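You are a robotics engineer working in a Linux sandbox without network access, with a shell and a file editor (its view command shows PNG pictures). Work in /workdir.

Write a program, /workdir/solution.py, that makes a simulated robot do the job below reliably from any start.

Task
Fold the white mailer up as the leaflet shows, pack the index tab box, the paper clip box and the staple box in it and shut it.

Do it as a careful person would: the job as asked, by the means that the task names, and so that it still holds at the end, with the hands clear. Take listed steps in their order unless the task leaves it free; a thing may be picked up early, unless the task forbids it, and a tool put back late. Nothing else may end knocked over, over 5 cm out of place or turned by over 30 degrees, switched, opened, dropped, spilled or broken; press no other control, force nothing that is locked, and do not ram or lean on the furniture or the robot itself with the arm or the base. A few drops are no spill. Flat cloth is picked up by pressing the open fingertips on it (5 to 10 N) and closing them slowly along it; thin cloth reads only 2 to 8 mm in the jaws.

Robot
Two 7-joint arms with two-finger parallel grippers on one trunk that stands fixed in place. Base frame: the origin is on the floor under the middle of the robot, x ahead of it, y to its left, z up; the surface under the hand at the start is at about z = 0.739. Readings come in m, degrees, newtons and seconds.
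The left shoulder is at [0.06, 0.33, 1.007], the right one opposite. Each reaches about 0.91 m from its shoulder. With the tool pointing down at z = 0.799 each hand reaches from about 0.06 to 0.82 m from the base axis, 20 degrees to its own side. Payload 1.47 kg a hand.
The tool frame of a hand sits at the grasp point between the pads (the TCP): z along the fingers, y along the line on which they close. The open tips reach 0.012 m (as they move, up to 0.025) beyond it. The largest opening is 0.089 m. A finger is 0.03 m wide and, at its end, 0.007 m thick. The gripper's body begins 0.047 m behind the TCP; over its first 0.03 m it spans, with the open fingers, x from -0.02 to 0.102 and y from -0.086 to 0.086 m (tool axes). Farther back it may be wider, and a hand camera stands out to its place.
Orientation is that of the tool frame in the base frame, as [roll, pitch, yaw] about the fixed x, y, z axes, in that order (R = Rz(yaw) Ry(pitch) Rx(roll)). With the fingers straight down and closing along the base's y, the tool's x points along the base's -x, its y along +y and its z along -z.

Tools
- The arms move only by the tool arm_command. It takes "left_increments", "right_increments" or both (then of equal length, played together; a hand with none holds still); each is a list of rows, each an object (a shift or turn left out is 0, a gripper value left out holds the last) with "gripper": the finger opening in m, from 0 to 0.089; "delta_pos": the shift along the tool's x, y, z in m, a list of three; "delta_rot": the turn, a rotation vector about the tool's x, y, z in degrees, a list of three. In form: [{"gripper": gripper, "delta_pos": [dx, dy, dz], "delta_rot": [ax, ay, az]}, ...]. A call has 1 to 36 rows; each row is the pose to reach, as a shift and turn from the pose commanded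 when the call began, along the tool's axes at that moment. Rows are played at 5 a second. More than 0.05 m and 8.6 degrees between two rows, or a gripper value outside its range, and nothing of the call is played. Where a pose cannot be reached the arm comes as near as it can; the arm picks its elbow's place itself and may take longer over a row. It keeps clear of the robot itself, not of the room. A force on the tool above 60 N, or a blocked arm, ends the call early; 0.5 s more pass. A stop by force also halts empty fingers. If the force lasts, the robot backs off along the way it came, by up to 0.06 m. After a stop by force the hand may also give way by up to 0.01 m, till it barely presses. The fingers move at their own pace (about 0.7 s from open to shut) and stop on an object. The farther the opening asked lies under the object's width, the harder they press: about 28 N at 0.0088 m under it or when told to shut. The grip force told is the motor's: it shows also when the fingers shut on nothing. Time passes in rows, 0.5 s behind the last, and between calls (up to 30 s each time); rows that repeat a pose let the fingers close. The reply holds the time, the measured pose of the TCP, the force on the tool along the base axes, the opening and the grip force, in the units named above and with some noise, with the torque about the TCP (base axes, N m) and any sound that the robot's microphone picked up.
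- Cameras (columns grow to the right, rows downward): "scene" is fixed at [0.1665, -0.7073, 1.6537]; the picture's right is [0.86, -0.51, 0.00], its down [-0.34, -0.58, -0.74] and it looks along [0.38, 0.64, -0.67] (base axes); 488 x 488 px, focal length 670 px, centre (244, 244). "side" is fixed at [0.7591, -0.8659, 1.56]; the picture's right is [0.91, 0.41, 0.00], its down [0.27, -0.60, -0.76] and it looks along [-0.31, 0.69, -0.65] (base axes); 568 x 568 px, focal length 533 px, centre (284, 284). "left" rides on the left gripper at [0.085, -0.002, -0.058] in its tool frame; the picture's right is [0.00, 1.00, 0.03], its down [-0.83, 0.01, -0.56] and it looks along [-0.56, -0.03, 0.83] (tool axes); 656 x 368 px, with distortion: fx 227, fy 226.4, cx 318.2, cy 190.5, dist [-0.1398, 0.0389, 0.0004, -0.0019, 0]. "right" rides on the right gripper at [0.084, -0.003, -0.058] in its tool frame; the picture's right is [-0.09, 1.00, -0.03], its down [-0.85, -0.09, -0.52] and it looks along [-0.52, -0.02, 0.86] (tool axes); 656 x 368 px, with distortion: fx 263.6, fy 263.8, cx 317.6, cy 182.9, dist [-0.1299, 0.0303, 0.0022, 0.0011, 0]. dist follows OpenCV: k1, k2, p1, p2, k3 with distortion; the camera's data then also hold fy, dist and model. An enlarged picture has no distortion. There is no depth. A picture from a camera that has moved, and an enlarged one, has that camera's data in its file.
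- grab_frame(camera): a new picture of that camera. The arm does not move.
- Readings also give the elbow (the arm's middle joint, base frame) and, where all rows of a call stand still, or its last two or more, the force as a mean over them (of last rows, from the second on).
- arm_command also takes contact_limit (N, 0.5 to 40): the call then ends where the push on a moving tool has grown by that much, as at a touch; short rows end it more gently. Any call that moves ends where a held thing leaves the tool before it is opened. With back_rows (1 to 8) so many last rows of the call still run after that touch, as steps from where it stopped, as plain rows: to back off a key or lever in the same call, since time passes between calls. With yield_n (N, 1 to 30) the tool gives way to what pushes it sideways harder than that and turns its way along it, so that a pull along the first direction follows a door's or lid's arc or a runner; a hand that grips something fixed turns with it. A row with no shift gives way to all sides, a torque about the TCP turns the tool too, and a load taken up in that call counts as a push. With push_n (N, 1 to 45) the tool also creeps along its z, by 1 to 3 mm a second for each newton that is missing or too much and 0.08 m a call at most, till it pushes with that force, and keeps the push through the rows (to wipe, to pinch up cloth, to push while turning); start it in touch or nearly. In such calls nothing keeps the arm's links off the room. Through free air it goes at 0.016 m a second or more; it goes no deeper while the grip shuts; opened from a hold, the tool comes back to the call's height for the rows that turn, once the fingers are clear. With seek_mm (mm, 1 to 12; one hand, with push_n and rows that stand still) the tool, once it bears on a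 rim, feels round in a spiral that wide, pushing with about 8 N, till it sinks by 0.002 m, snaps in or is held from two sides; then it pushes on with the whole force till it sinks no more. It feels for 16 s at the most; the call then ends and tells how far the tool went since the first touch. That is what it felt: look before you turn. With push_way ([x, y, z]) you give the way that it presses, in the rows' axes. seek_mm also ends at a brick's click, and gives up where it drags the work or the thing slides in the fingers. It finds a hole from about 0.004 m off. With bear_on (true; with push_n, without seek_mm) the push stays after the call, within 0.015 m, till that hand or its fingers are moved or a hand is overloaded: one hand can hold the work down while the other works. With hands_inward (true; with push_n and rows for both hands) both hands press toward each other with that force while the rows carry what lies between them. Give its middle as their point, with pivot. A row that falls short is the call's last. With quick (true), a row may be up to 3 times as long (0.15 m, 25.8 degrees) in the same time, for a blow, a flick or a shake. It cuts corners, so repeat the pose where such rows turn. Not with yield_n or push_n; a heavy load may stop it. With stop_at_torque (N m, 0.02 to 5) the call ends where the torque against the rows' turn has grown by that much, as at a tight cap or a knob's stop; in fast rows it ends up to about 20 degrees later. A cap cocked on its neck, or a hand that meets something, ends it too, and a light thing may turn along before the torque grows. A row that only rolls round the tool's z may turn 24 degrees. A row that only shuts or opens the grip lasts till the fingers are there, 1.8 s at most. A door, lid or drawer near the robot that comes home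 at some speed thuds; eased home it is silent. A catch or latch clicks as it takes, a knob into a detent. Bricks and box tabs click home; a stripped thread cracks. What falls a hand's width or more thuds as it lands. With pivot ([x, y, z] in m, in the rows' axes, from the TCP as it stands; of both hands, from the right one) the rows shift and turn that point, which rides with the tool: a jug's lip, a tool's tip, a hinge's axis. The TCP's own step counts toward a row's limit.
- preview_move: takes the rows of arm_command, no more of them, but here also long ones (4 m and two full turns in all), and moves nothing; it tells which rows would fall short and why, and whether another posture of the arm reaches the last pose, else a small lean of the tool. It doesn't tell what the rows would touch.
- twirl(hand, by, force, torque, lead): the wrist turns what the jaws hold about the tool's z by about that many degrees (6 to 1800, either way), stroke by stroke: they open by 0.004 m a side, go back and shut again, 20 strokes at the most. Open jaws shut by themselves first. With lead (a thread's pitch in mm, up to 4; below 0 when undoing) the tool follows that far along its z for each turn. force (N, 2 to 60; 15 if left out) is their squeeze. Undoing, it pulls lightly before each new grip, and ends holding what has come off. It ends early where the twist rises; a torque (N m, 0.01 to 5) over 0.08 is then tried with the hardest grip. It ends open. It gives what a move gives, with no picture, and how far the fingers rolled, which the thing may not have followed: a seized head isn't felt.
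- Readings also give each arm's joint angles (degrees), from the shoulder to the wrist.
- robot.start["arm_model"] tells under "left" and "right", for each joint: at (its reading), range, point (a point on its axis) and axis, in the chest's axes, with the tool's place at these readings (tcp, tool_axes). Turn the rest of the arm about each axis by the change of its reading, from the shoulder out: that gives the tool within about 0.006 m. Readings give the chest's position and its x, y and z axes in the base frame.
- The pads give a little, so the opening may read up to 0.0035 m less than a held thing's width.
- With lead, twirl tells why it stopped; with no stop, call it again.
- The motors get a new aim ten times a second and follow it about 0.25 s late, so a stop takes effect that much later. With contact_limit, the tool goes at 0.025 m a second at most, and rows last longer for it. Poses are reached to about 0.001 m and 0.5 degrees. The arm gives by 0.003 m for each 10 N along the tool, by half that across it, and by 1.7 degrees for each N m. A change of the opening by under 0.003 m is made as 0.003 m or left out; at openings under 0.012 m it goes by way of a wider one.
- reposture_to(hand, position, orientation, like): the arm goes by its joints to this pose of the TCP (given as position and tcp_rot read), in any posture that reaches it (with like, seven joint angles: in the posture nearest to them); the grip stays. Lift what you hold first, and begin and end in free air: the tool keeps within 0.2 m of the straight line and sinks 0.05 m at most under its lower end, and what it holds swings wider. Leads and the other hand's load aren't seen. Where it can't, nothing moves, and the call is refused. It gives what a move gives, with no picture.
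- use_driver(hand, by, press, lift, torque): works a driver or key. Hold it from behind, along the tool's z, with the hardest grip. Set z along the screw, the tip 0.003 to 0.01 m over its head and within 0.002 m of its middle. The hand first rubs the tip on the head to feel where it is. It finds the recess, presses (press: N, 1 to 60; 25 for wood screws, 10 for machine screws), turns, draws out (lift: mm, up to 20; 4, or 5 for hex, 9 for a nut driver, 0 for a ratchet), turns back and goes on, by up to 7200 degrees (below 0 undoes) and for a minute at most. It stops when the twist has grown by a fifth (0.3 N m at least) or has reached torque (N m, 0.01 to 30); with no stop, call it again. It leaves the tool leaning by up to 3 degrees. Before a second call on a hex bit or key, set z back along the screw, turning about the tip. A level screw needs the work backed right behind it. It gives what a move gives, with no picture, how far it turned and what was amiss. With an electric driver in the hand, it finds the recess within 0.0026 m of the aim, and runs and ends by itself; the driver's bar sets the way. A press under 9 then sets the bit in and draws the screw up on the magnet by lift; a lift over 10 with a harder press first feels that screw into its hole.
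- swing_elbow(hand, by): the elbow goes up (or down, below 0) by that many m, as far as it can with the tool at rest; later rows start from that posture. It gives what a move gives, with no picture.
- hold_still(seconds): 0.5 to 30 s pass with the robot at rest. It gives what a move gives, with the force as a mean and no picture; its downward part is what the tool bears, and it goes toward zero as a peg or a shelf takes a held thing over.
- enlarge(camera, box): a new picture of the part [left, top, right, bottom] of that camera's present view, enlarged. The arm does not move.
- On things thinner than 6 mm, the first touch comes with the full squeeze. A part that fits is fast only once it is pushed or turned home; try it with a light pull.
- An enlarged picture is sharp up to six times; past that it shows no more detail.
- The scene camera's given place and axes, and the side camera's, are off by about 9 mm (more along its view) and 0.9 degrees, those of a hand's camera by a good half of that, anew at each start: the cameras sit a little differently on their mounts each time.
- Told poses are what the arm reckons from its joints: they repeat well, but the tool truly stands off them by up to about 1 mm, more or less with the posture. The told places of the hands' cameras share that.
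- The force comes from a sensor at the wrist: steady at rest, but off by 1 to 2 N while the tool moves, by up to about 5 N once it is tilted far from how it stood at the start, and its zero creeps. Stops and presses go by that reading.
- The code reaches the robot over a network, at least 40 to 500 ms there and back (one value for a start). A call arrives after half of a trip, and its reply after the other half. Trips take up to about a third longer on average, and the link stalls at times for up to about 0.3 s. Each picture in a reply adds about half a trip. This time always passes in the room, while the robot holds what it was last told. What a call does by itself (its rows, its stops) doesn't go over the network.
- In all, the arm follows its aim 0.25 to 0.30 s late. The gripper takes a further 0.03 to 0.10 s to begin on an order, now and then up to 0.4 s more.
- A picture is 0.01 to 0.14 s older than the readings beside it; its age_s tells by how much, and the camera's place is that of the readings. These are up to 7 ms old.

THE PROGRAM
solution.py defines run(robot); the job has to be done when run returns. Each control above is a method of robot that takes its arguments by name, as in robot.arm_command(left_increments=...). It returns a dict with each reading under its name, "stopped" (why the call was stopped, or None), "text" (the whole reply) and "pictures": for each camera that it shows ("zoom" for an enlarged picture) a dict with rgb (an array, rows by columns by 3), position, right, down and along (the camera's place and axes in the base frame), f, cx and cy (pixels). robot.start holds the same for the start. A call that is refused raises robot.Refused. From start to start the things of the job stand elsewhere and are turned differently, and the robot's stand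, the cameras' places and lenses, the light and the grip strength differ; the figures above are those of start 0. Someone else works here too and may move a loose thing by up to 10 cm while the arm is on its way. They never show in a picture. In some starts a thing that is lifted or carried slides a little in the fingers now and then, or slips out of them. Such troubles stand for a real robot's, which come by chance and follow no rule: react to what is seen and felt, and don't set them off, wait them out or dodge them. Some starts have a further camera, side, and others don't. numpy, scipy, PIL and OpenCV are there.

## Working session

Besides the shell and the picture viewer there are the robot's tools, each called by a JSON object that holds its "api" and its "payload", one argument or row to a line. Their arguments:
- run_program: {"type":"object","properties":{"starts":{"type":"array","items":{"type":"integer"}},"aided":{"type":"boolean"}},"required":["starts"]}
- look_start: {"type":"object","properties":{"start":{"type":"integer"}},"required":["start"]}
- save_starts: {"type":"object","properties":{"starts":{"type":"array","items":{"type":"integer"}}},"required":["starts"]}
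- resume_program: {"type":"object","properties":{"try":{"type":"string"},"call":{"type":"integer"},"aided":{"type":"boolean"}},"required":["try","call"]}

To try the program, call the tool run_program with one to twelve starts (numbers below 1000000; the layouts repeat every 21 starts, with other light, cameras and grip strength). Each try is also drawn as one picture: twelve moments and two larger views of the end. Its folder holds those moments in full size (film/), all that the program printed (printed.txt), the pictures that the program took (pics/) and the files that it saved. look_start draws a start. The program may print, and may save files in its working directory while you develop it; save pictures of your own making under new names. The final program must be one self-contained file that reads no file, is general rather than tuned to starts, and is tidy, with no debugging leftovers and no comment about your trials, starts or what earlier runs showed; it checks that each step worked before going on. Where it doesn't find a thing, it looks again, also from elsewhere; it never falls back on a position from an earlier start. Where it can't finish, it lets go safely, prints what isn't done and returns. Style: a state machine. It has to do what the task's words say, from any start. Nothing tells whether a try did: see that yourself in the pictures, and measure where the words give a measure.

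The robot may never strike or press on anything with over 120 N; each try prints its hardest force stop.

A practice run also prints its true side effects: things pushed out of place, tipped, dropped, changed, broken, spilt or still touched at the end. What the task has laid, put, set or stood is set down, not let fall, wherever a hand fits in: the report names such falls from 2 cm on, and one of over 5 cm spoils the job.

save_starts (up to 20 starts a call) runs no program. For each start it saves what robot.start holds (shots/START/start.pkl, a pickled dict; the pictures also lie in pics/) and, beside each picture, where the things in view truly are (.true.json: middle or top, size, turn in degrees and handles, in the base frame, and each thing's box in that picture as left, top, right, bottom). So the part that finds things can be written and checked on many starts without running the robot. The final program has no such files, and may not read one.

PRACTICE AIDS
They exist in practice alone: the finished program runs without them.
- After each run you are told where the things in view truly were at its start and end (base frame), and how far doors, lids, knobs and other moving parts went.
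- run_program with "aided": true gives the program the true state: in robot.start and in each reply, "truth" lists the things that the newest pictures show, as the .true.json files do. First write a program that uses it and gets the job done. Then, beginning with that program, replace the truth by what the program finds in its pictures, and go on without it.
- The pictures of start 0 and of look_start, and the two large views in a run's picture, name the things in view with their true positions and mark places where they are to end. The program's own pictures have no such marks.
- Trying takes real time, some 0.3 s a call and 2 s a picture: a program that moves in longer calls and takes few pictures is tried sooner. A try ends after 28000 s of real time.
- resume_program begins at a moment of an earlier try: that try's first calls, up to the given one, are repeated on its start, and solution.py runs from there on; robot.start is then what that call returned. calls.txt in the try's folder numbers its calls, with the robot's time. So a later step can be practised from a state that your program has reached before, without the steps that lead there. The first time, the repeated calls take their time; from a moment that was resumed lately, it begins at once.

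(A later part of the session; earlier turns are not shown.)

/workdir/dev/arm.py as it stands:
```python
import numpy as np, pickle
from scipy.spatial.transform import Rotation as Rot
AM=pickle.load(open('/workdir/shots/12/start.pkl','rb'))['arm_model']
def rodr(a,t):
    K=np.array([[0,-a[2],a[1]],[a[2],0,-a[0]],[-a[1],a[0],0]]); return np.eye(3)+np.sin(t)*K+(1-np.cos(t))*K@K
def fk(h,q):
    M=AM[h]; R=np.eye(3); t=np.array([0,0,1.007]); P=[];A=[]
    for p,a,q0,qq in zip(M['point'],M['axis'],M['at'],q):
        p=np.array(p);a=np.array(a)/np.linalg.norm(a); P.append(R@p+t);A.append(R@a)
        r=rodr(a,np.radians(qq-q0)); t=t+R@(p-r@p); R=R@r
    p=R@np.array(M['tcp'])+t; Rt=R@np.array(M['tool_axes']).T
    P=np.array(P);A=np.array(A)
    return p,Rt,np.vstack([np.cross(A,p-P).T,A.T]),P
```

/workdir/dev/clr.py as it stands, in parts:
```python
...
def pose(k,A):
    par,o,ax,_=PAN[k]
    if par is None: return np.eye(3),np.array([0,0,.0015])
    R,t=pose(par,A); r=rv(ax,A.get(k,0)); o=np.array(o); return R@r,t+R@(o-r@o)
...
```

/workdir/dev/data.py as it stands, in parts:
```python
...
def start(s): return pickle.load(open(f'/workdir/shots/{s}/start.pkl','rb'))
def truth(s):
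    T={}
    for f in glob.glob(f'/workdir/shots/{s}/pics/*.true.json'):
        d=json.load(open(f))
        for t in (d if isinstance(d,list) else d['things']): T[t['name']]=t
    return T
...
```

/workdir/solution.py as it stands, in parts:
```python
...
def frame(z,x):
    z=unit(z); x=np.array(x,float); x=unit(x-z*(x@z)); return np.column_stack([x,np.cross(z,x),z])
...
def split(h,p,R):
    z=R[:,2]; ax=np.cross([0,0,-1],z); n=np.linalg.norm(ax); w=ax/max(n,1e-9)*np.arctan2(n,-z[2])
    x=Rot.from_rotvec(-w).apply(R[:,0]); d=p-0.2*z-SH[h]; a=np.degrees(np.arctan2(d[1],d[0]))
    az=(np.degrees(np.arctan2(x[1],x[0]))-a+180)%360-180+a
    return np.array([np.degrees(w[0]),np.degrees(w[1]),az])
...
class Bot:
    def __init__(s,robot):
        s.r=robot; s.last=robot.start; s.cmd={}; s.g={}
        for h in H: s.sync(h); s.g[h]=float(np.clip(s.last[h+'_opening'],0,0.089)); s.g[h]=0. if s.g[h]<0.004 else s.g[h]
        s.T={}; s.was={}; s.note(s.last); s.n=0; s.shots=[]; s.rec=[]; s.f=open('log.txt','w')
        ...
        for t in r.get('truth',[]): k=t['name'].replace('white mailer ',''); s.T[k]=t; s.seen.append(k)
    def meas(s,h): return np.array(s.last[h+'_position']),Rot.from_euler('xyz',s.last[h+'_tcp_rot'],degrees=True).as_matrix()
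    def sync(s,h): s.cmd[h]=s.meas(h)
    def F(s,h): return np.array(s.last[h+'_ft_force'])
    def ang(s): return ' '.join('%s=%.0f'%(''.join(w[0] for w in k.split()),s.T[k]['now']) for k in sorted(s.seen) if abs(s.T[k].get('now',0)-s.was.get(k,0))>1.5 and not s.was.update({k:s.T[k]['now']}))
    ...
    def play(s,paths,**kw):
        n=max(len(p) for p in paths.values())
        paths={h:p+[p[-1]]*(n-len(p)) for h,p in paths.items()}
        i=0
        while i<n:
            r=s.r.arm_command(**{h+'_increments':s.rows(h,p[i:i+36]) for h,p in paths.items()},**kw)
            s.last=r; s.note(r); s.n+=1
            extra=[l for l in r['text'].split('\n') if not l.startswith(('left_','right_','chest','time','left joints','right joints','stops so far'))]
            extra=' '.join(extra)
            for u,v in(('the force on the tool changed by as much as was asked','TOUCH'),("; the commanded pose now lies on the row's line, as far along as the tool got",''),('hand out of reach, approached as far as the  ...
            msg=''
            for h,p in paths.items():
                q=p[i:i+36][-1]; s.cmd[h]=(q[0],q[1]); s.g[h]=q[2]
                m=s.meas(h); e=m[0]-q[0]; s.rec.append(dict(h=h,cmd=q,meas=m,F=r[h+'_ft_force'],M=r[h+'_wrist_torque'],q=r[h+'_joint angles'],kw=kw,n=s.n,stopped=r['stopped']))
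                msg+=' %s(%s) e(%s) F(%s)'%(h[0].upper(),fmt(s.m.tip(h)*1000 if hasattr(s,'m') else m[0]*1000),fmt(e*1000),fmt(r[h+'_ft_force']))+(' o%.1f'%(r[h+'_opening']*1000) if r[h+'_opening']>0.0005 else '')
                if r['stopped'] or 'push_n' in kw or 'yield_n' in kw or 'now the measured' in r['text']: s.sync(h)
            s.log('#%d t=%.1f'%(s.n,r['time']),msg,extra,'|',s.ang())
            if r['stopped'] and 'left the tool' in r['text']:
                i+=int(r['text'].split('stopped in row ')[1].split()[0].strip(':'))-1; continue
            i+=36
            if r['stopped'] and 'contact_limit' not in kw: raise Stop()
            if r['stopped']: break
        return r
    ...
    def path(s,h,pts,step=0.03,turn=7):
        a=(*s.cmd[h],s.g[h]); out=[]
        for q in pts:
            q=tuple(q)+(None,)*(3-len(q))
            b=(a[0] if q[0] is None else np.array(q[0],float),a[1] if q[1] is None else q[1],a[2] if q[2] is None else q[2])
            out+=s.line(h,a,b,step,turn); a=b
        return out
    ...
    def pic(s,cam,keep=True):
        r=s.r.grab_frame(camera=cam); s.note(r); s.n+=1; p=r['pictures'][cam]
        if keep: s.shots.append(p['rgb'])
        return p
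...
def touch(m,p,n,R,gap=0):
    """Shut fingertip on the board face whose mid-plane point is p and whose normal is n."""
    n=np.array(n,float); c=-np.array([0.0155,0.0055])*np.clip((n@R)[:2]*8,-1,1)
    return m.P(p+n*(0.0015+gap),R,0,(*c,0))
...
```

```bash
cd /workdir
mkdir -p src && cat > src/a_base.py <<'EOF'
"""Fold the white mailer up, pack the three small boxes in it and shut it.

Lengths are in metres, angles in degrees, forces in newtons. The mailer frame has its origin on
the desk under the middle of the base panel, y towards the lid and z up. The work is done with
the lid towards the robot, so that the left hand serves side +1 (+x) and the right hand side -1.
"""
from collections import namedtuple
from itertools import product

import cv2
import numpy as np
from scipy.optimize import least_squares
from scipy.spatial.transform import Rotation

X, Y, UP = np.eye(3)
SIDES = (1, -1)
Pose = namedtuple('Pose', 'p R g')      # place and axes of the TCP, finger opening


class Failure(Exception):
    """A step did not work."""


# ---------------------------------------------------------------- geometry

def sin(a):
    return np.sin(np.radians(a))


def cos(a):
    return np.cos(np.radians(a))


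def bearing(v):
    return np.degrees(np.arctan2(v[1], v[0]))


def wrap(a):
    return (a + 180) % 360 - 180


def norm(v):
    return np.linalg.norm(v, axis=-1)


def unit(v):
    return np.asarray(v, float) / norm(v)[..., None]


def rot(axis, a):
    x, y, z = axis
    K = np.array([[0, -z, y], [z, 0, -x], [-y, x, 0]])
    return np.eye(3) + sin(a) * K + (1 - cos(a)) * K @ K


def from_rotvec(v):
    return Rotation.from_rotvec(v, degrees=True).as_matrix()


def to_rotvec(R):
    return Rotation.from_matrix(R).as_rotvec(degrees=True)


def hand_axes(camera, lean=0, towards=0):
    """Fingers down, camera at one bearing, the wrist leaning towards another."""
    return rot([-sin(towards), cos(towards), 0], lean) @ rot(UP, camera) @ np.diag([1., -1, -1])


def mirror(side, R):
    """Tool axes that are given for side +1, for either side."""
    return R if side > 0 else np.diag([-1., 1, 1]) @ R @ np.diag([1., -1, 1])


# ---------------------------------------------------------------- the robot

FINGER = np.array([0.0155, 0.0055])     # half width and thickness of a fingertip
WIDEST = 0.089


def tip_length(g):
    """How far the fingertips stand beyond the TCP at this opening."""
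    return np.sqrt(0.055 ** 2 - (g / 2 - 0.009) ** 2) - 0.03


def hand_blocks(g):
    """Low and high corners of boxes, in the tool frame, that cover a hand."""
    tip, half = tip_length(g), g / 2
    blocks = [((-0.024, -0.05, -0.08), (0.024, 0.05, -0.045)), ((-0.056, -0.052, -0.3), (0.042, 0.052, -0.077))]
    for side in SIDES:
        for x, y0, y1, z0, z1 in ((0.018, half - 0.002, half + 0.014, tip - 0.04, tip + 0.002),
                                  (0.018, half - 0.008, half + 0.026, tip - 0.062, tip - 0.036),
                                  (0.018, 0, 0.054 + 0.38 * g, -0.08, tip - 0.056)):
            y0, y1 = sorted((side * y0, side * y1))
            blocks.append(((-x, y0, z0), (x, y1, z1)))
    return np.array(blocks)


class Arm:
    """An arm's model, its latest readings and the pose that it was last told."""
    STIFFNESS = np.array([1800, 1500, 900, 900, 1000, 900, 800.])

    def __init__(self, name, start):
        self.name = name
        self.model = start['arm_model'][name]
        self.chest = np.array(start['chest position'])
        self.shoulder = self.chest + self.model['point'][0]
        self.mount = np.zeros(6)        # how the camera truly sits: shift and turn in its own axes
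        self.bearing_on = False
        self.read(start)
        self.aim = self.pose._replace(g=min(max(self.pose.g, 0), WIDEST))
        self.trust = 1

    def read(self, reply):
        R = Rotation.from_euler('xyz', reply[self.name + '_tcp_rot'], degrees=True).as_matrix()
        self.pose = Pose(np.array(reply[self.name + '_position']), R, reply[self.name + '_opening'])
        self.force = np.array(reply[self.name + '_ft_force'])
        self.joints = reply[self.name + '_joint angles']

    def forget_aim(self):
        self.aim = self.pose._replace(g=self.aim.g)
        self.trust = 0

    def settle(self):
        """In free air the measured pose scatters about the commanded one."""
        self.trust = 1 if norm(self.pose.p - self.aim.p) > 0.003 else min(self.trust + 1, 4)
        turn = from_rotvec(to_rotvec(self.pose.R @ self.aim.R.T) / self.trust)
        self.aim = Pose(self.aim.p + (self.pose.p - self.aim.p) / self.trust, turn @ self.aim.R, self.aim.g)

    def tip(self):
        return self.pose.p + self.pose.R[:, 2] * tip_length(self.pose.g)

    def shifted(self, by, g=None):
        return Pose(self.aim.p + by, self.aim.R, self.aim.g if g is None else g)

    def forward(self, joints):
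        """The tool's place, its axes and the Jacobian."""
        R, t, points, axes = np.eye(3), self.chest, [], []
        for point, axis, at, q in zip(self.model['point'], unit(self.model['axis']), self.model['at'], joints):
            points.append(R @ point + t)
            axes.append(R @ axis)
            turn = rot(axis, q - at)
            R, t = R @ turn, t + R @ (point - turn @ point)
        p = R @ self.model['tcp'] + t
        return p, R @ np.transpose(self.model['tool_axes']), np.c_[np.cross(axes, p - points), axes].T

    def posture(self, pose):
        """Joint angles for a pose, with the elbow straight up."""
        way = bearing(pose.p - 0.25 * pose.R[:, 2] - self.shoulder)
        q = np.array([way * self.model['axis'][0][2], 15, 0, 110, 0, 60, 0])
        for _ in range(80):
            p, R, J = self.forward(q)
            J[:, 2] = 0
            miss = np.r_[pose.p - p, np.radians(to_rotvec(pose.R @ R.T))]
            step = np.degrees(J.T @ np.linalg.solve(J @ J.T + 1e-4 * np.eye(6), miss))
            q += step / max(1, abs(step).max() / 17)
        return wrap(q)

    def strain(self, pose):
        """Distance from shoulder to wrist, and the wrist's roll, that a pose calls for."""
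        x, y, z = (pose.p - 0.247 * pose.R[:, 2] - self.shoulder) @ pose.R
        return np.hypot(np.hypot(x, y) - 0.076, z), abs(bearing((x, y)))

    def reaches(self, pose):
        stretch, roll = self.strain(pose)
        return 0.2 < stretch < 0.642 and roll < 150

    def give(self, force):
        """The shift of the aim that makes the tool press with this force."""
        J = self.forward(self.joints)[2][:3]
        return (J / self.STIFFNESS) @ J.T @ force + 0.00026 * np.asarray(force)

    def lean_and_roll(self, pose):
        """Tool axes as a lean and a bearing that never winds the camera past the shoulder."""
        axis = np.cross(-UP, pose.R[:, 2])
        lean = axis / max(norm(axis), 1e-9) * bearing((-pose.R[2, 2], norm(axis)))
        outwards = bearing(pose.p - 0.2 * pose.R[:, 2] - self.shoulder)
        return np.r_[lean[:2], outwards + wrap(bearing(from_rotvec(-lean) @ pose.R[:, 0]) - outwards)]

    def leg(self, a, b, count):
        """So many poses on the way from a to b."""
        u, v = self.lean_and_roll(a), self.lean_and_roll(b)
        poses = []
        for t in np.arange(1, count + 1) / count:
            w = u + (v - u) * t
            poses.append(Pose(a.p + (b.p - a.p) * t, from_rotvec([w[0], w[1], 0]) @ hand_axes(w[2]), b.g))
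        return poses

    def rows_for(self, a, b, step):
        count = int(norm(b.p - a.p) / step) + 1
        while True:
            poses = [a] + self.leg(a, b, count)
            turn = max(norm(to_rotvec(p.R.T @ q.R)) for p, q in zip(poses, poses[1:]))
            if turn < 8.3:
                return count
            count = max(count + 1, int(count * turn / 8.3))


class Hands:
    """Moves both arms through poses in the base frame."""

    def __init__(self, robot):
        self.robot = robot
        self.arms = {1: Arm('left', robot.start), -1: Arm('right', robot.start)}
        self.heard = ''

    def __getitem__(self, side):
        return self.arms[side]

    def take(self, reply):
        for arm in self.arms.values():
            arm.read(reply)
        self.heard += reply['text'].partition('heard')[2].partition('\n')[0]
        return reply

    def play(self, ways, step=0.03, carrying=False, **limits):
        """Go through the poses of each side's way, in time with each other. True after a touch."""
        length = max(len(way) for way in ways.values())
        ways = {self[side]: list(way) + [way[-1]] * (length - len(way)) for side, way in ways.items()}
        while any(ways.values()):
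            rows = {arm: [arm.aim] for arm in ways}
            for goals in zip(*ways.values()):
                count = max(arm.rows_for(rows[arm][-1], goal, step) for arm, goal in zip(ways, goals))
                for arm, goal in zip(ways, goals):
                    rows[arm] += arm.leg(rows[arm][-1], goal, count)
            reply = self.command({arm: way[1:37] for arm, way in rows.items()}, limits)
            done = 37
            if reply['stopped']:
                if 'left the tool' in reply['text']:
                    if carrying:
                        raise Failure('it slipped out of the fingers')
                    done = int(reply['text'].split('stopped in row ')[1].split()[0].strip(':'))
                elif 'contact_limit' in limits:
                    return True
                else:
                    raise Failure('an arm was stopped: %s' % reply['stopped'])
            ways = {arm: way[done:] for arm, way in rows.items()}
        return False

    def command(self, rows, limits):
        increments = {}
        for arm, poses in rows.items():
            p0, R0, _ = arm.aim
            increments[arm.name + '_increments'] = [
                dict(delta_pos=((p - p0) @ R0).tolist(), delta_rot=to_rotvec(R0.T @ R).tolist(),
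                     gripper=float(np.clip(g, 0, WIDEST))) for p, R, g in poses]
        reply = self.take(self.robot.arm_command(**increments, **limits))
        for arm, poses in rows.items():
            arm.aim, arm.bearing_on = poses[-1], 'bear_on' in limits
            if reply['stopped'] or 'push_n' in limits or 'now the measured' in reply['text']:
                arm.forget_aim()
        return reply

    def go(self, side, *poses, **options):
        return self.play({side: poses}, **options)

    def fly(self, ways, **options):
        """A quick move that ends in free air."""
        self.play(ways, step=0.045, **options)
        for side in ways:
            self[side].settle()

    def unwind(self, side, pose):
        """Go to a pose high above the desk and take the plain posture there."""
        arm = self[side]
        try:
            self.take(self.robot.reposture_to(
                hand=arm.name, position=pose.p.tolist(), like=arm.posture(pose).tolist(),
                orientation=Rotation.from_matrix(pose.R).as_euler('xyz', degrees=True).tolist()))
            arm.forget_aim()
        except self.robot.Refused:
            pass
        self.fly({side: [pose]})

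    def bear_down(self, side, force):
        """Press down from where the hand is, and go on pressing."""
        arm = self[side]
        way = unit(arm.give(-UP)) @ arm.aim.R
        self.go(side, *[arm.aim] * 6, push_n=force, push_way=way.tolist(), bear_on=True)

    def lift_off(self, side, height=0.03):
        """Take the load off the hand without dragging, then raise it."""
        arm = self[side]
        unload = arm.give(arm.force)
        self.go(side, arm.shifted(unload), arm.shifted(unload + UP * height))
        arm.settle()

    def look(self, *sides):
        views = []
        for side in sides:
            name = self[side].name
            picture = self.robot.grab_frame(camera=name)['pictures'][name]
            views.append(View(picture, self[side].mount, [arm.pose for arm in self.arms.values()]))
        return views


EOF
python3 - <<'EOF'
import sys; sys.path.insert(0,'/workdir/dev'); from data import *
print([k for k in start(3)]); print([k for k in truth(3)])
EOF
cat src/a_base.py - > solution.py <<'EOF'
import pickle
class View:
    def __init__(s,*a): s.a=a
def run(robot):
    H=Hands(robot); out=[]
    P=lambda s,x,y,z,az,lean,to: Pose(np.array([x,s*y,z]),np.diag([1,s,1])@hand_axes(az,lean,to)@np.diag([1,s,1]),0.)
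    for s in SIDES: H.unwind(s,P(s,.48,.25,1.08,0,25,180))
    out+=[(s,v.a) for s,v in zip(SIDES,H.look(*SIDES))]
    for k in[(.56,.2,1.0,75,15,230),(.55,.3,.98,-70,45,130),(.55,.17,.96,0,0,0)]:
        H.fly({s:[P(s,*k)] for s in SIDES}); out+=[(s,v.a) for s,v in zip(SIDES,H.look(*SIDES))]
        print([np.round((H[s].pose.p-P(s,*k).p)*1000,1) for s in SIDES],[np.round(H[s].joints) for s in SIDES],file=open('log.txt','a'))
    pickle.dump(out,open('views.pkl','wb'))
EOF
sed -i 's/v.a) for/(v.a[0],[tuple(p) for p in v.a[2]])) for/g' solution.py
```

```text
['stopped', 'text', 'time', 'left_position', 'left_tcp_rot', 'left_ft_force', 'left_wrist_torque', 'left_opening', 'left_grasp_force', 'left_joint angles', 'left_elbow', 'right_position', 'right_tcp_rot', 'right_ft_force', 'right_wrist_torque', 'right_opening', 'right_grasp_force', 'right_joint angles', 'right_elbow', 'chest position', 'chest axes', 'pictures', 'arm_model']
['white mailer', 'index tab box', 'white mailer inside', 'paper clip box', 'staple box', 'white mailer left lid wing', 'white mailer left back ear', 'white mailer left inner wall', 'white mailer left wall top', 'white mailer left outer wall', 'white mailer lid', 'white mailer tuck flap', 'white mailer back wall', 'white mailer right lid wing', 'white mailer right back ear', 'white mailer left front ear']
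```

{"api": "run_program", "payload": {
  "starts": [8,11,12,19],
  "aided": true
}}

```text
start 8: the program ran to its end; ended at 23 s after 15 calls; force stops 0; side effects: none; picture: runs/058_start8/film.png
truly, at the start (base frame, m): white mailer middle [0.546, -0.181, 0.748], turned 82.0 degrees; index tab box middle [0.637, 0.094, 0.754], turned -111.0 degrees; white mailer inside top [0.543, -0.18, 0.749], turned 82.0 degrees; paper clip box middle [0.684, -0.465, 0.756], turned -133.0 degrees; staple box middle [0.59, -0.49, 0.755], turned 149.0 degrees; white mailer left inner wall middle [0.519, -0.376, 0.748], turned to 0.0 degrees (shut 90.0, open 0.0); white mailer left wall top middle [0.524, -0.341, 0.748], turned to 0.0 degrees (shut 90.0, open 0.0); white mailer left outer wall middle [0.529, -0.305, 0.748], turned to -0.0 degrees (shut 90.0, open 0.0); white mailer left back ear middle [0.446, -0.281, 0.748], turned to 0.0 degrees (shut 90.0, open 0.0); white mailer left front ear middle [0.615, -0.305, 0.748], turned to -0.0 degrees (shut 90.0, open 0.0); white mailer left lid wing middle [0.362, -0.262, 0.748], turned to 0.0 degrees (shut 90.0, open 0.0); white mailer right lid wing middle [0.391, -0.052, 0.748], turned to 0.0 degrees (shut 90.0, open 0.0); white mailer right back ear middle [0.478, -0.056, 0.748], turned to 0.0 degrees (shut 90.0, open 0.0); white mailer right inner wall middle [0.574, 0.015, 0.748], turned to 0.0 degrees (shut 90.0, open 0.0); white mailer right wall top middle [0.569, -0.02, 0.748], turned to 0.0 degrees (shut 90.0, open 0.0); white mailer lid middle [0.377, -0.157, 0.748], turned to -0.0 degrees (shut 90.0, open 0.0)
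truly, at the end (base frame, m): white mailer middle [0.546, -0.181, 0.748], turned 82.0 degrees; index tab box middle [0.637, 0.094, 0.754], turned -111.0 degrees; white mailer inside top [0.543, -0.18, 0.749], turned 82.0 degrees; paper clip box middle [0.684, -0.465, 0.756], turned -133.0 degrees; staple box middle [0.59, -0.49, 0.755], turned 149.0 degrees; white mailer front wall middle [0.632, -0.192, 0.748], turned to 0.0 degrees (shut 90.0, open 0.0); white mailer back wall middle [0.461, -0.169, 0.748], turned to -0.0 degrees (shut 90.0, open 0.0); white mailer right outer wall middle [0.564, -0.056, 0.748], turned to -0.0 degrees (shut 90.0, open 0.0); white mailer right front ear middle [0.647, -0.08, 0.748], turned to -0.0 degrees (shut 90.0, open 0.0); white mailer right back ear middle [0.478, -0.056, 0.748], turned to 0.0 degrees (shut 90.0, open 0.0); white mailer left outer wall middle [0.529, -0.305, 0.748], turned to -0.0 degrees (shut 90.0, open 0.0); white mailer right wall top middle [0.569, -0.02, 0.748], turned to 0.0 degrees (shut 90.0, open 0.0); white mailer left front ear middle [0.615, -0.305, 0.748], turned to -0.0 degrees (shut 90.0, open 0.0); white mailer left back ear middle [0.446, -0.281, 0.748], turned to 0.0 degrees (shut 90.0, open 0.0); white mailer right inner wall middle [0.574, 0.015, 0.748], turned to 0.0 degrees (shut 90.0, open 0.0); white mailer left wall top middle [0.524, -0.341, 0.748], turned to 0.0 degrees (shut 90.0, open 0.0)
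truly, parts that move: white mailer left inner wall turns from 90 (shut) to 0 (open) degrees: 0 at the start, 0 to 0 on the way, 0 at the end; white mailer left wall top turns from 90 (shut) to 0 (open) degrees: 0 at the start, 0 to 0 on the way, 0 at the end; white mailer left outer wall turns from 90 (shut) to 0 (open) degrees: -0 at the start, -0 to -0 on the way, -0 at the end; white mailer left back ear turns from 90 (shut) to 0 (open) degrees: 0 at the start, 0 to 0 on the way, 0 at the end; white mailer left front ear turns from 90 (shut) to 0 (open) degrees: -0 at the start, -0 to -0 on the way, -0 at the end; white mailer left lid wing turns from 90 (shut) to 0 (open) degrees: 0 at the start, 0 to 0 on the way, 0 at the end; white mailer right lid wing turns from 90 (shut) to 0 (open) degrees: 0 at the start, 0 to 0 on the way, 0 at the end; white mailer right back ear turns from 90 (shut) to 0 (open) degrees: 0 at the start, 0 to 0 on the way, 0 at the end

start 11: the program ran to its end; ended at 22 s after 15 calls; force stops 0; side effects: none; picture: runs/058_start11/film.png
truly, at the start (base frame, m): white mailer middle [0.624, 0.21, 0.739], turned 63.0 degrees; index tab box middle [0.808, 0.156, 0.745], turned 106.0 degrees; white mailer inside top [0.62, 0.212, 0.74], turned 63.0 degrees; paper clip box middle [0.517, -0.147, 0.746], turned -44.0 degrees; staple box middle [0.758, 0.005, 0.745], turned -167.0 degrees; white mailer tuck flap middle [0.4, 0.326, 0.739], turned to -0.0 degrees (shut 90.0, open 0.0); white mailer lid middle [0.472, 0.289, 0.739], turned to -0.0 degrees (shut 90.0, open 0.0); white mailer left inner wall middle [0.533, 0.035, 0.739], turned to 0.0 degrees (shut 90.0, open 0.0); white mailer right lid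 wing middle [0.52, 0.383, 0.739], turned to 0.0 degrees (shut 90.0, open 0.0); white mailer back wall middle [0.547, 0.25, 0.739], turned to -0.0 degrees (shut 90.0, open 0.0); white mailer left wall top middle [0.549, 0.066, 0.739], turned to 0.0 degrees (shut 90.0, open 0.0); white mailer left lid wing middle [0.423, 0.195, 0.739], turned to 0.0 degrees (shut 90.0, open 0.0); white mailer right back ear middle [0.601, 0.35, 0.739], turned to 0.0 degrees (shut 90.0, open 0.0); white mailer left outer wall middle [0.566, 0.098, 0.739], turned to -0.0 degrees (shut 90.0, open 0.0); white mailer left back ear middle [0.496, 0.148, 0.739], turned to 0.0 degrees (shut 90.0, open 0.0); white mailer left front ear middle [0.647, 0.069, 0.739], turned to -0.0 degrees (shut 90.0, open 0.0)
truly, at the end (base frame, m): white mailer middle [0.624, 0.21, 0.739], turned 63.0 degrees; index tab box middle [0.808, 0.156, 0.745], turned 106.0 degrees; white mailer inside top [0.62, 0.212, 0.74], turned 63.0 degrees; paper clip box middle [0.517, -0.147, 0.746], turned -44.0 degrees; staple box middle [0.758, 0.005, 0.745], turned -167.0 degrees; white mailer left back ear middle [0.496, 0.148, 0.739], turned to 0.0 degrees (shut 90.0, open 0.0); white mailer left outer wall middle [0.566, 0.098, 0.739], turned to -0.0 degrees (shut 90.0, open 0.0); white mailer back wall middle [0.547, 0.25, 0.739], turned to -0.0 degrees (shut 90.0, open 0.0); white mailer left wall top middle [0.549, 0.066, 0.739], turned to 0.0 degrees (shut 90.0, open 0.0); white mailer left lid wing middle [0.423, 0.195, 0.739], turned to 0.0 degrees (shut 90.0, open 0.0); white mailer left inner wall middle [0.533, 0.035, 0.739], turned to 0.0 degrees (shut 90.0, open 0.0); white mailer lid middle [0.472,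 0.289, 0.739], turned to -0.0 degrees (shut 90.0, open 0.0); white mailer left front ear middle [0.647, 0.069, 0.739], turned to -0.0 degrees (shut 90.0, open 0.0); white mailer front wall middle [0.7, 0.17, 0.739], turned to 0.0 degrees (shut 90.0, open 0.0); white mailer right back ear middle [0.601, 0.35, 0.739], turned to 0.0 degrees (shut 90.0, open 0.0); white mailer right outer wall middle [0.682, 0.322, 0.739], turned to -0.0 degrees (shut 90.0, open 0.0)
truly, parts that move: white mailer tuck flap turns from 90 (shut) to 0 (open) degrees: -0 at the start, -0 to -0 on the way, -0 at the end; white mailer lid turns from 90 (shut) to 0 (open) degrees: -0 at the start, -0 to -0 on the way, -0 at the end; white mailer left inner wall turns from 90 (shut) to 0 (open) degrees: 0 at the start, 0 to 0 on the way, 0 at the end; white mailer right lid wing turns from 90 (shut) to 0 (open) degrees: 0 at the start, 0 to 0 on the way, 0 at the end; white mailer back wall turns from 90 (shut) to 0 (open) degrees: -0 at the start, -0 to -0 on the way, -0 at the end; white mailer left wall top turns from 90 (shut) to 0 (open) degrees: 0 at the start, 0 to 0 on the way, 0 at the end; white mailer left lid wing turns from 90 (shut) to 0 (open) degrees: 0 at the start, 0 to 0 on the way, 0 at the end; white mailer right back ear turns from 90 (shut) to 0 (open) degrees: 0 at the start, 0 to 0 on the way, 0 at the end

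start 12: the program ran to its end; ended at 23 s after 15 calls; force stops 0; side effects: none; picture: runs/058_start12/film.png
truly, at the start (base frame, m): white mailer middle [0.513, 0.039, 0.737], turned -90.0 degrees; index tab box middle [0.878, -0.277, 0.743], turned -166.0 degrees; white mailer inside top [0.517, 0.039, 0.739], turned -90.0 degrees; paper clip box middle [0.651, -0.209, 0.744], turned 108.0 degrees; staple box middle [0.388, 0.296, 0.744], turned -135.0 degrees; white mailer left front ear middle [0.428, 0.153, 0.737], turned to -0.0 degrees (shut 90.0, open 0.0); white mailer left outer wall middle [0.513, 0.165, 0.737], turned to -0.0 degrees (shut 90.0, open 0.0); white mailer left wall top middle [0.513, 0.201, 0.737], turned to 0.0 degrees (shut 90.0, open 0.0); white mailer front wall middle [0.427, 0.039, 0.737], turned to 0.0 degrees (shut 90.0, open 0.0); white mailer left inner wall middle [0.513, 0.236, 0.737], turned to 0.0 degrees (shut 90.0, open 0.0); white mailer right inner wall middle [0.513, -0.158, 0.737], turned to 0.0 degrees (shut 90.0, open 0.0); white mailer left back ear middle [0.598, 0.152, 0.737], turned to 0.0 degrees (shut 90.0, open 0.0); white mailer right wall top middle [0.513, -0.123, 0.737], turned to 0.0 degrees (shut 90.0, open 0.0); white mailer back wall middle [0.599, 0.039, 0.737], turned to -0.0 degrees (shut 90.0, open 0.0); white mailer right front ear middle [0.428, -0.075, 0.737], turned to -0.0 degrees (shut 90.0, open 0.0); white mailer right outer wall middle [0.513, -0.087, 0.737], turned to -0.0 degrees (shut 90.0, open 0.0)
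truly, at the end (base frame, m): white mailer middle [0.513, 0.039, 0.737], turned -90.0 degrees; index tab box middle [0.878, -0.277, 0.743], turned -166.0 degrees; white mailer inside top [0.517, 0.039, 0.739], turned -90.0 degrees; paper clip box middle [0.651, -0.209, 0.744], turned 108.0 degrees; staple box middle [0.388, 0.296, 0.744], turned -135.0 degrees; white mailer right inner wall middle [0.513, -0.158, 0.737], turned to 0.0 degrees (shut 90.0, open 0.0); white mailer left outer wall middle [0.513, 0.165, 0.737], turned to -0.0 degrees (shut 90.0, open 0.0); white mailer left wall top middle [0.513, 0.201, 0.737], turned to 0.0 degrees (shut 90.0, open 0.0); white mailer left back ear middle [0.598, 0.152, 0.737], turned to 0.0 degrees (shut 90.0, open 0.0); white mailer right wall top middle [0.513, -0.123, 0.737], turned to 0.0 degrees (shut 90.0, open 0.0); white mailer left inner wall middle [0.513, 0.236, 0.737], turned to 0.0 degrees (shut 90.0, open 0.0); white mailer right outer wall middle [0.513, -0.087, 0.737], turned to -0.0 degrees (shut 90.0, open 0.0); white mailer right back ear middle [0.598, -0.075, 0.737], turned to 0.0 degrees (shut 90.0, open 0.0); white mailer left front ear middle [0.428, 0.153, 0.737], turned to -0.0 degrees (shut 90.0, open 0.0); white mailer left lid wing middle [0.684, 0.145, 0.737], turned to 0.0 degrees (shut 90.0, open 0.0); white mailer back wall middle [0.599, 0.039, 0.737], turned to -0.0 degrees (shut 90.0, open 0.0)
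truly, parts that move: white mailer left front ear turns from 90 (shut) to 0 (open) degrees: -0 at the start, -0 to -0 on the way, -0 at the end; white mailer left outer wall turns from 90 (shut) to 0 (open) degrees: -0 at the start, -0 to -0 on the way, -0 at the end; white mailer left wall top turns from 90 (shut) to 0 (open) degrees: 0 at the start, 0 to 0 on the way, 0 at the end; white mailer front wall turns from 90 (shut) to 0 (open) degrees: 0 at the start, 0 to 0 on the way, 0 at the end; white mailer left inner wall turns from 90 (shut) to 0 (open) degrees: 0 at the start, 0 to 0 on the way, 0 at the end; white mailer right inner wall turns from 90 (shut) to 0 (open) degrees: 0 at the start, 0 to 0 on the way, 0 at the end; white mailer left back ear turns from 90 (shut) to 0 (open) degrees: 0 at the start, 0 to 0 on the way, 0 at the end; white mailer right wall top turns from 90 (shut) to 0 (open) degrees: 0 at the start, 0 to 0 on the way, 0 at the end

start 19: the program ran to its end; ended at 27 s after 15 calls; force stops 0; side effects: none; picture: runs/058_start19/film.png
truly, at the start (base frame, m): white mailer middle [0.518, -0.089, 0.75], turned -105.0 degrees; index tab box middle [0.602, -0.426, 0.757], turned -107.0 degrees; white mailer inside top [0.522, -0.09, 0.752], turned -105.0 degrees; paper clip box middle [0.849, -0.23, 0.757], turned 19.0 degrees; staple box middle [0.559, 0.209, 0.757], turned 7.0 degrees; white mailer right inner wall middle [0.466, -0.279, 0.75], turned to 0.0 degrees (shut 90.0, open 0.0); white mailer right wall top middle [0.475, -0.245, 0.75], turned to 0.0 degrees (shut 90.0, open 0.0); white mailer left front ear middle [0.466, 0.043, 0.75], turned to -0.0 degrees (shut 90.0, open 0.0); white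 mailer right outer wall middle [0.485, -0.21, 0.75], turned to -0.0 degrees (shut 90.0, open 0.0); white mailer right front ear middle [0.406, -0.176, 0.75], turned to -0.0 degrees (shut 90.0, open 0.0); white mailer front wall middle [0.435, -0.066, 0.75], turned to 0.0 degrees (shut 90.0, open 0.0); white mailer right back ear middle [0.57, -0.221, 0.75], turned to 0.0 degrees (shut 90.0, open 0.0); white mailer left outer wall middle [0.551, 0.033, 0.75], turned to -0.0 degrees (shut 90.0, open 0.0); white mailer left wall top middle [0.56, 0.067, 0.75], turned to 0.0 degrees (shut 90.0, open 0.0); white mailer left inner wall middle [0.57, 0.101, 0.75], turned to 0.0 degrees (shut 90.0, open 0.0); white mailer back wall middle [0.602, -0.111, 0.75], turned to -0.0 degrees (shut 90.0, open 0.0)
truly, at the end (base frame, m): white mailer middle [0.518, -0.089, 0.75], turned -105.0 degrees; index tab box middle [0.602, -0.426, 0.757], turned -107.0 degrees; white mailer inside top [0.522, -0.09, 0.752], turned -105.0 degrees; paper clip box middle [0.849, -0.23, 0.757], turned 19.0 degrees; staple box middle [0.559, 0.209, 0.757], turned 7.0 degrees; white mailer right back ear middle [0.57, -0.221, 0.75], turned to 0.0 degrees (shut 90.0, open 0.0); white mailer left inner wall middle [0.57, 0.101, 0.75], turned to 0.0 degrees (shut 90.0, open 0.0); white mailer right outer wall middle [0.485, -0.21, 0.75], turned to -0.0 degrees (shut 90.0, open 0.0); white mailer back wall middle [0.602, -0.111, 0.75], turned to -0.0 degrees (shut 90.0, open 0.0); white mailer right wall top middle [0.475, -0.245, 0.75], turned to 0.0 degrees (shut 90.0, open 0.0); white mailer left wall top middle [0.56, 0.067, 0.75], turned to 0.0 degrees (shut 90.0, open 0.0); white mailer right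 lid wing middle [0.656, -0.236, 0.75], turned to 0.0 degrees (shut 90.0, open 0.0); white mailer right inner wall middle [0.466, -0.279, 0.75], turned to 0.0 degrees (shut 90.0, open 0.0); white mailer lid middle [0.683, -0.134, 0.75], turned to -0.0 degrees (shut 90.0, open 0.0); white mailer left outer wall middle [0.551, 0.033, 0.75], turned to -0.0 degrees (shut 90.0, open 0.0); white mailer right front ear middle [0.406, -0.176, 0.75], turned to -0.0 degrees (shut 90.0, open 0.0)
truly, parts that move: white mailer right inner wall turns from 90 (shut) to 0 (open) degrees: 0 at the start, 0 to 0 on the way, 0 at the end; white mailer right wall top turns from 90 (shut) to 0 (open) degrees: 0 at the start, 0 to 0 on the way, 0 at the end; white mailer left front ear turns from 90 (shut) to 0 (open) degrees: -0 at the start, -0 to -0 on the way, -0 at the end; white mailer right outer wall turns from 90 (shut) to 0 (open) degrees: -0 at the start, -0 to -0 on the way, -0 at the end; white mailer right front ear turns from 90 (shut) to 0 (open) degrees: -0 at the start, -0 to -0 on the way, -0 at the end; white mailer front wall turns from 90 (shut) to 0 (open) degrees: 0 at the start, 0 to 0 on the way, 0 at the end; white mailer right back ear turns from 90 (shut) to 0 (open) degrees: 0 at the start, 0 to 0 on the way, 0 at the end; white mailer left outer wall turns from 90 (shut) to 0 (open) degrees: -0 at the start, -0 to -0 on the way, -0 at the end
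```

```bash
cd /workdir && cat runs/060*/log.txt && python3 - <<'EOF'
import pickle,glob,cv2,numpy as np
rows=[]
for d in sorted(glob.glob('runs/*/views.pkl'))[:2]:
    V=pickle.load(open(d,'rb')); a=[cv2.resize(v[1][0]['rgb'],(400,225),interpolation=cv2.INTER_AREA) for v in V]
    rows+=[np.hstack(a[0::2]),np.hstack(a[1::2])]
cv2.imwrite('/tmp/m.png',np.vstack(rows)[:,:,::-1])
EOF
```

```text
cat: 'runs/060*/log.txt': No such file or directory
```

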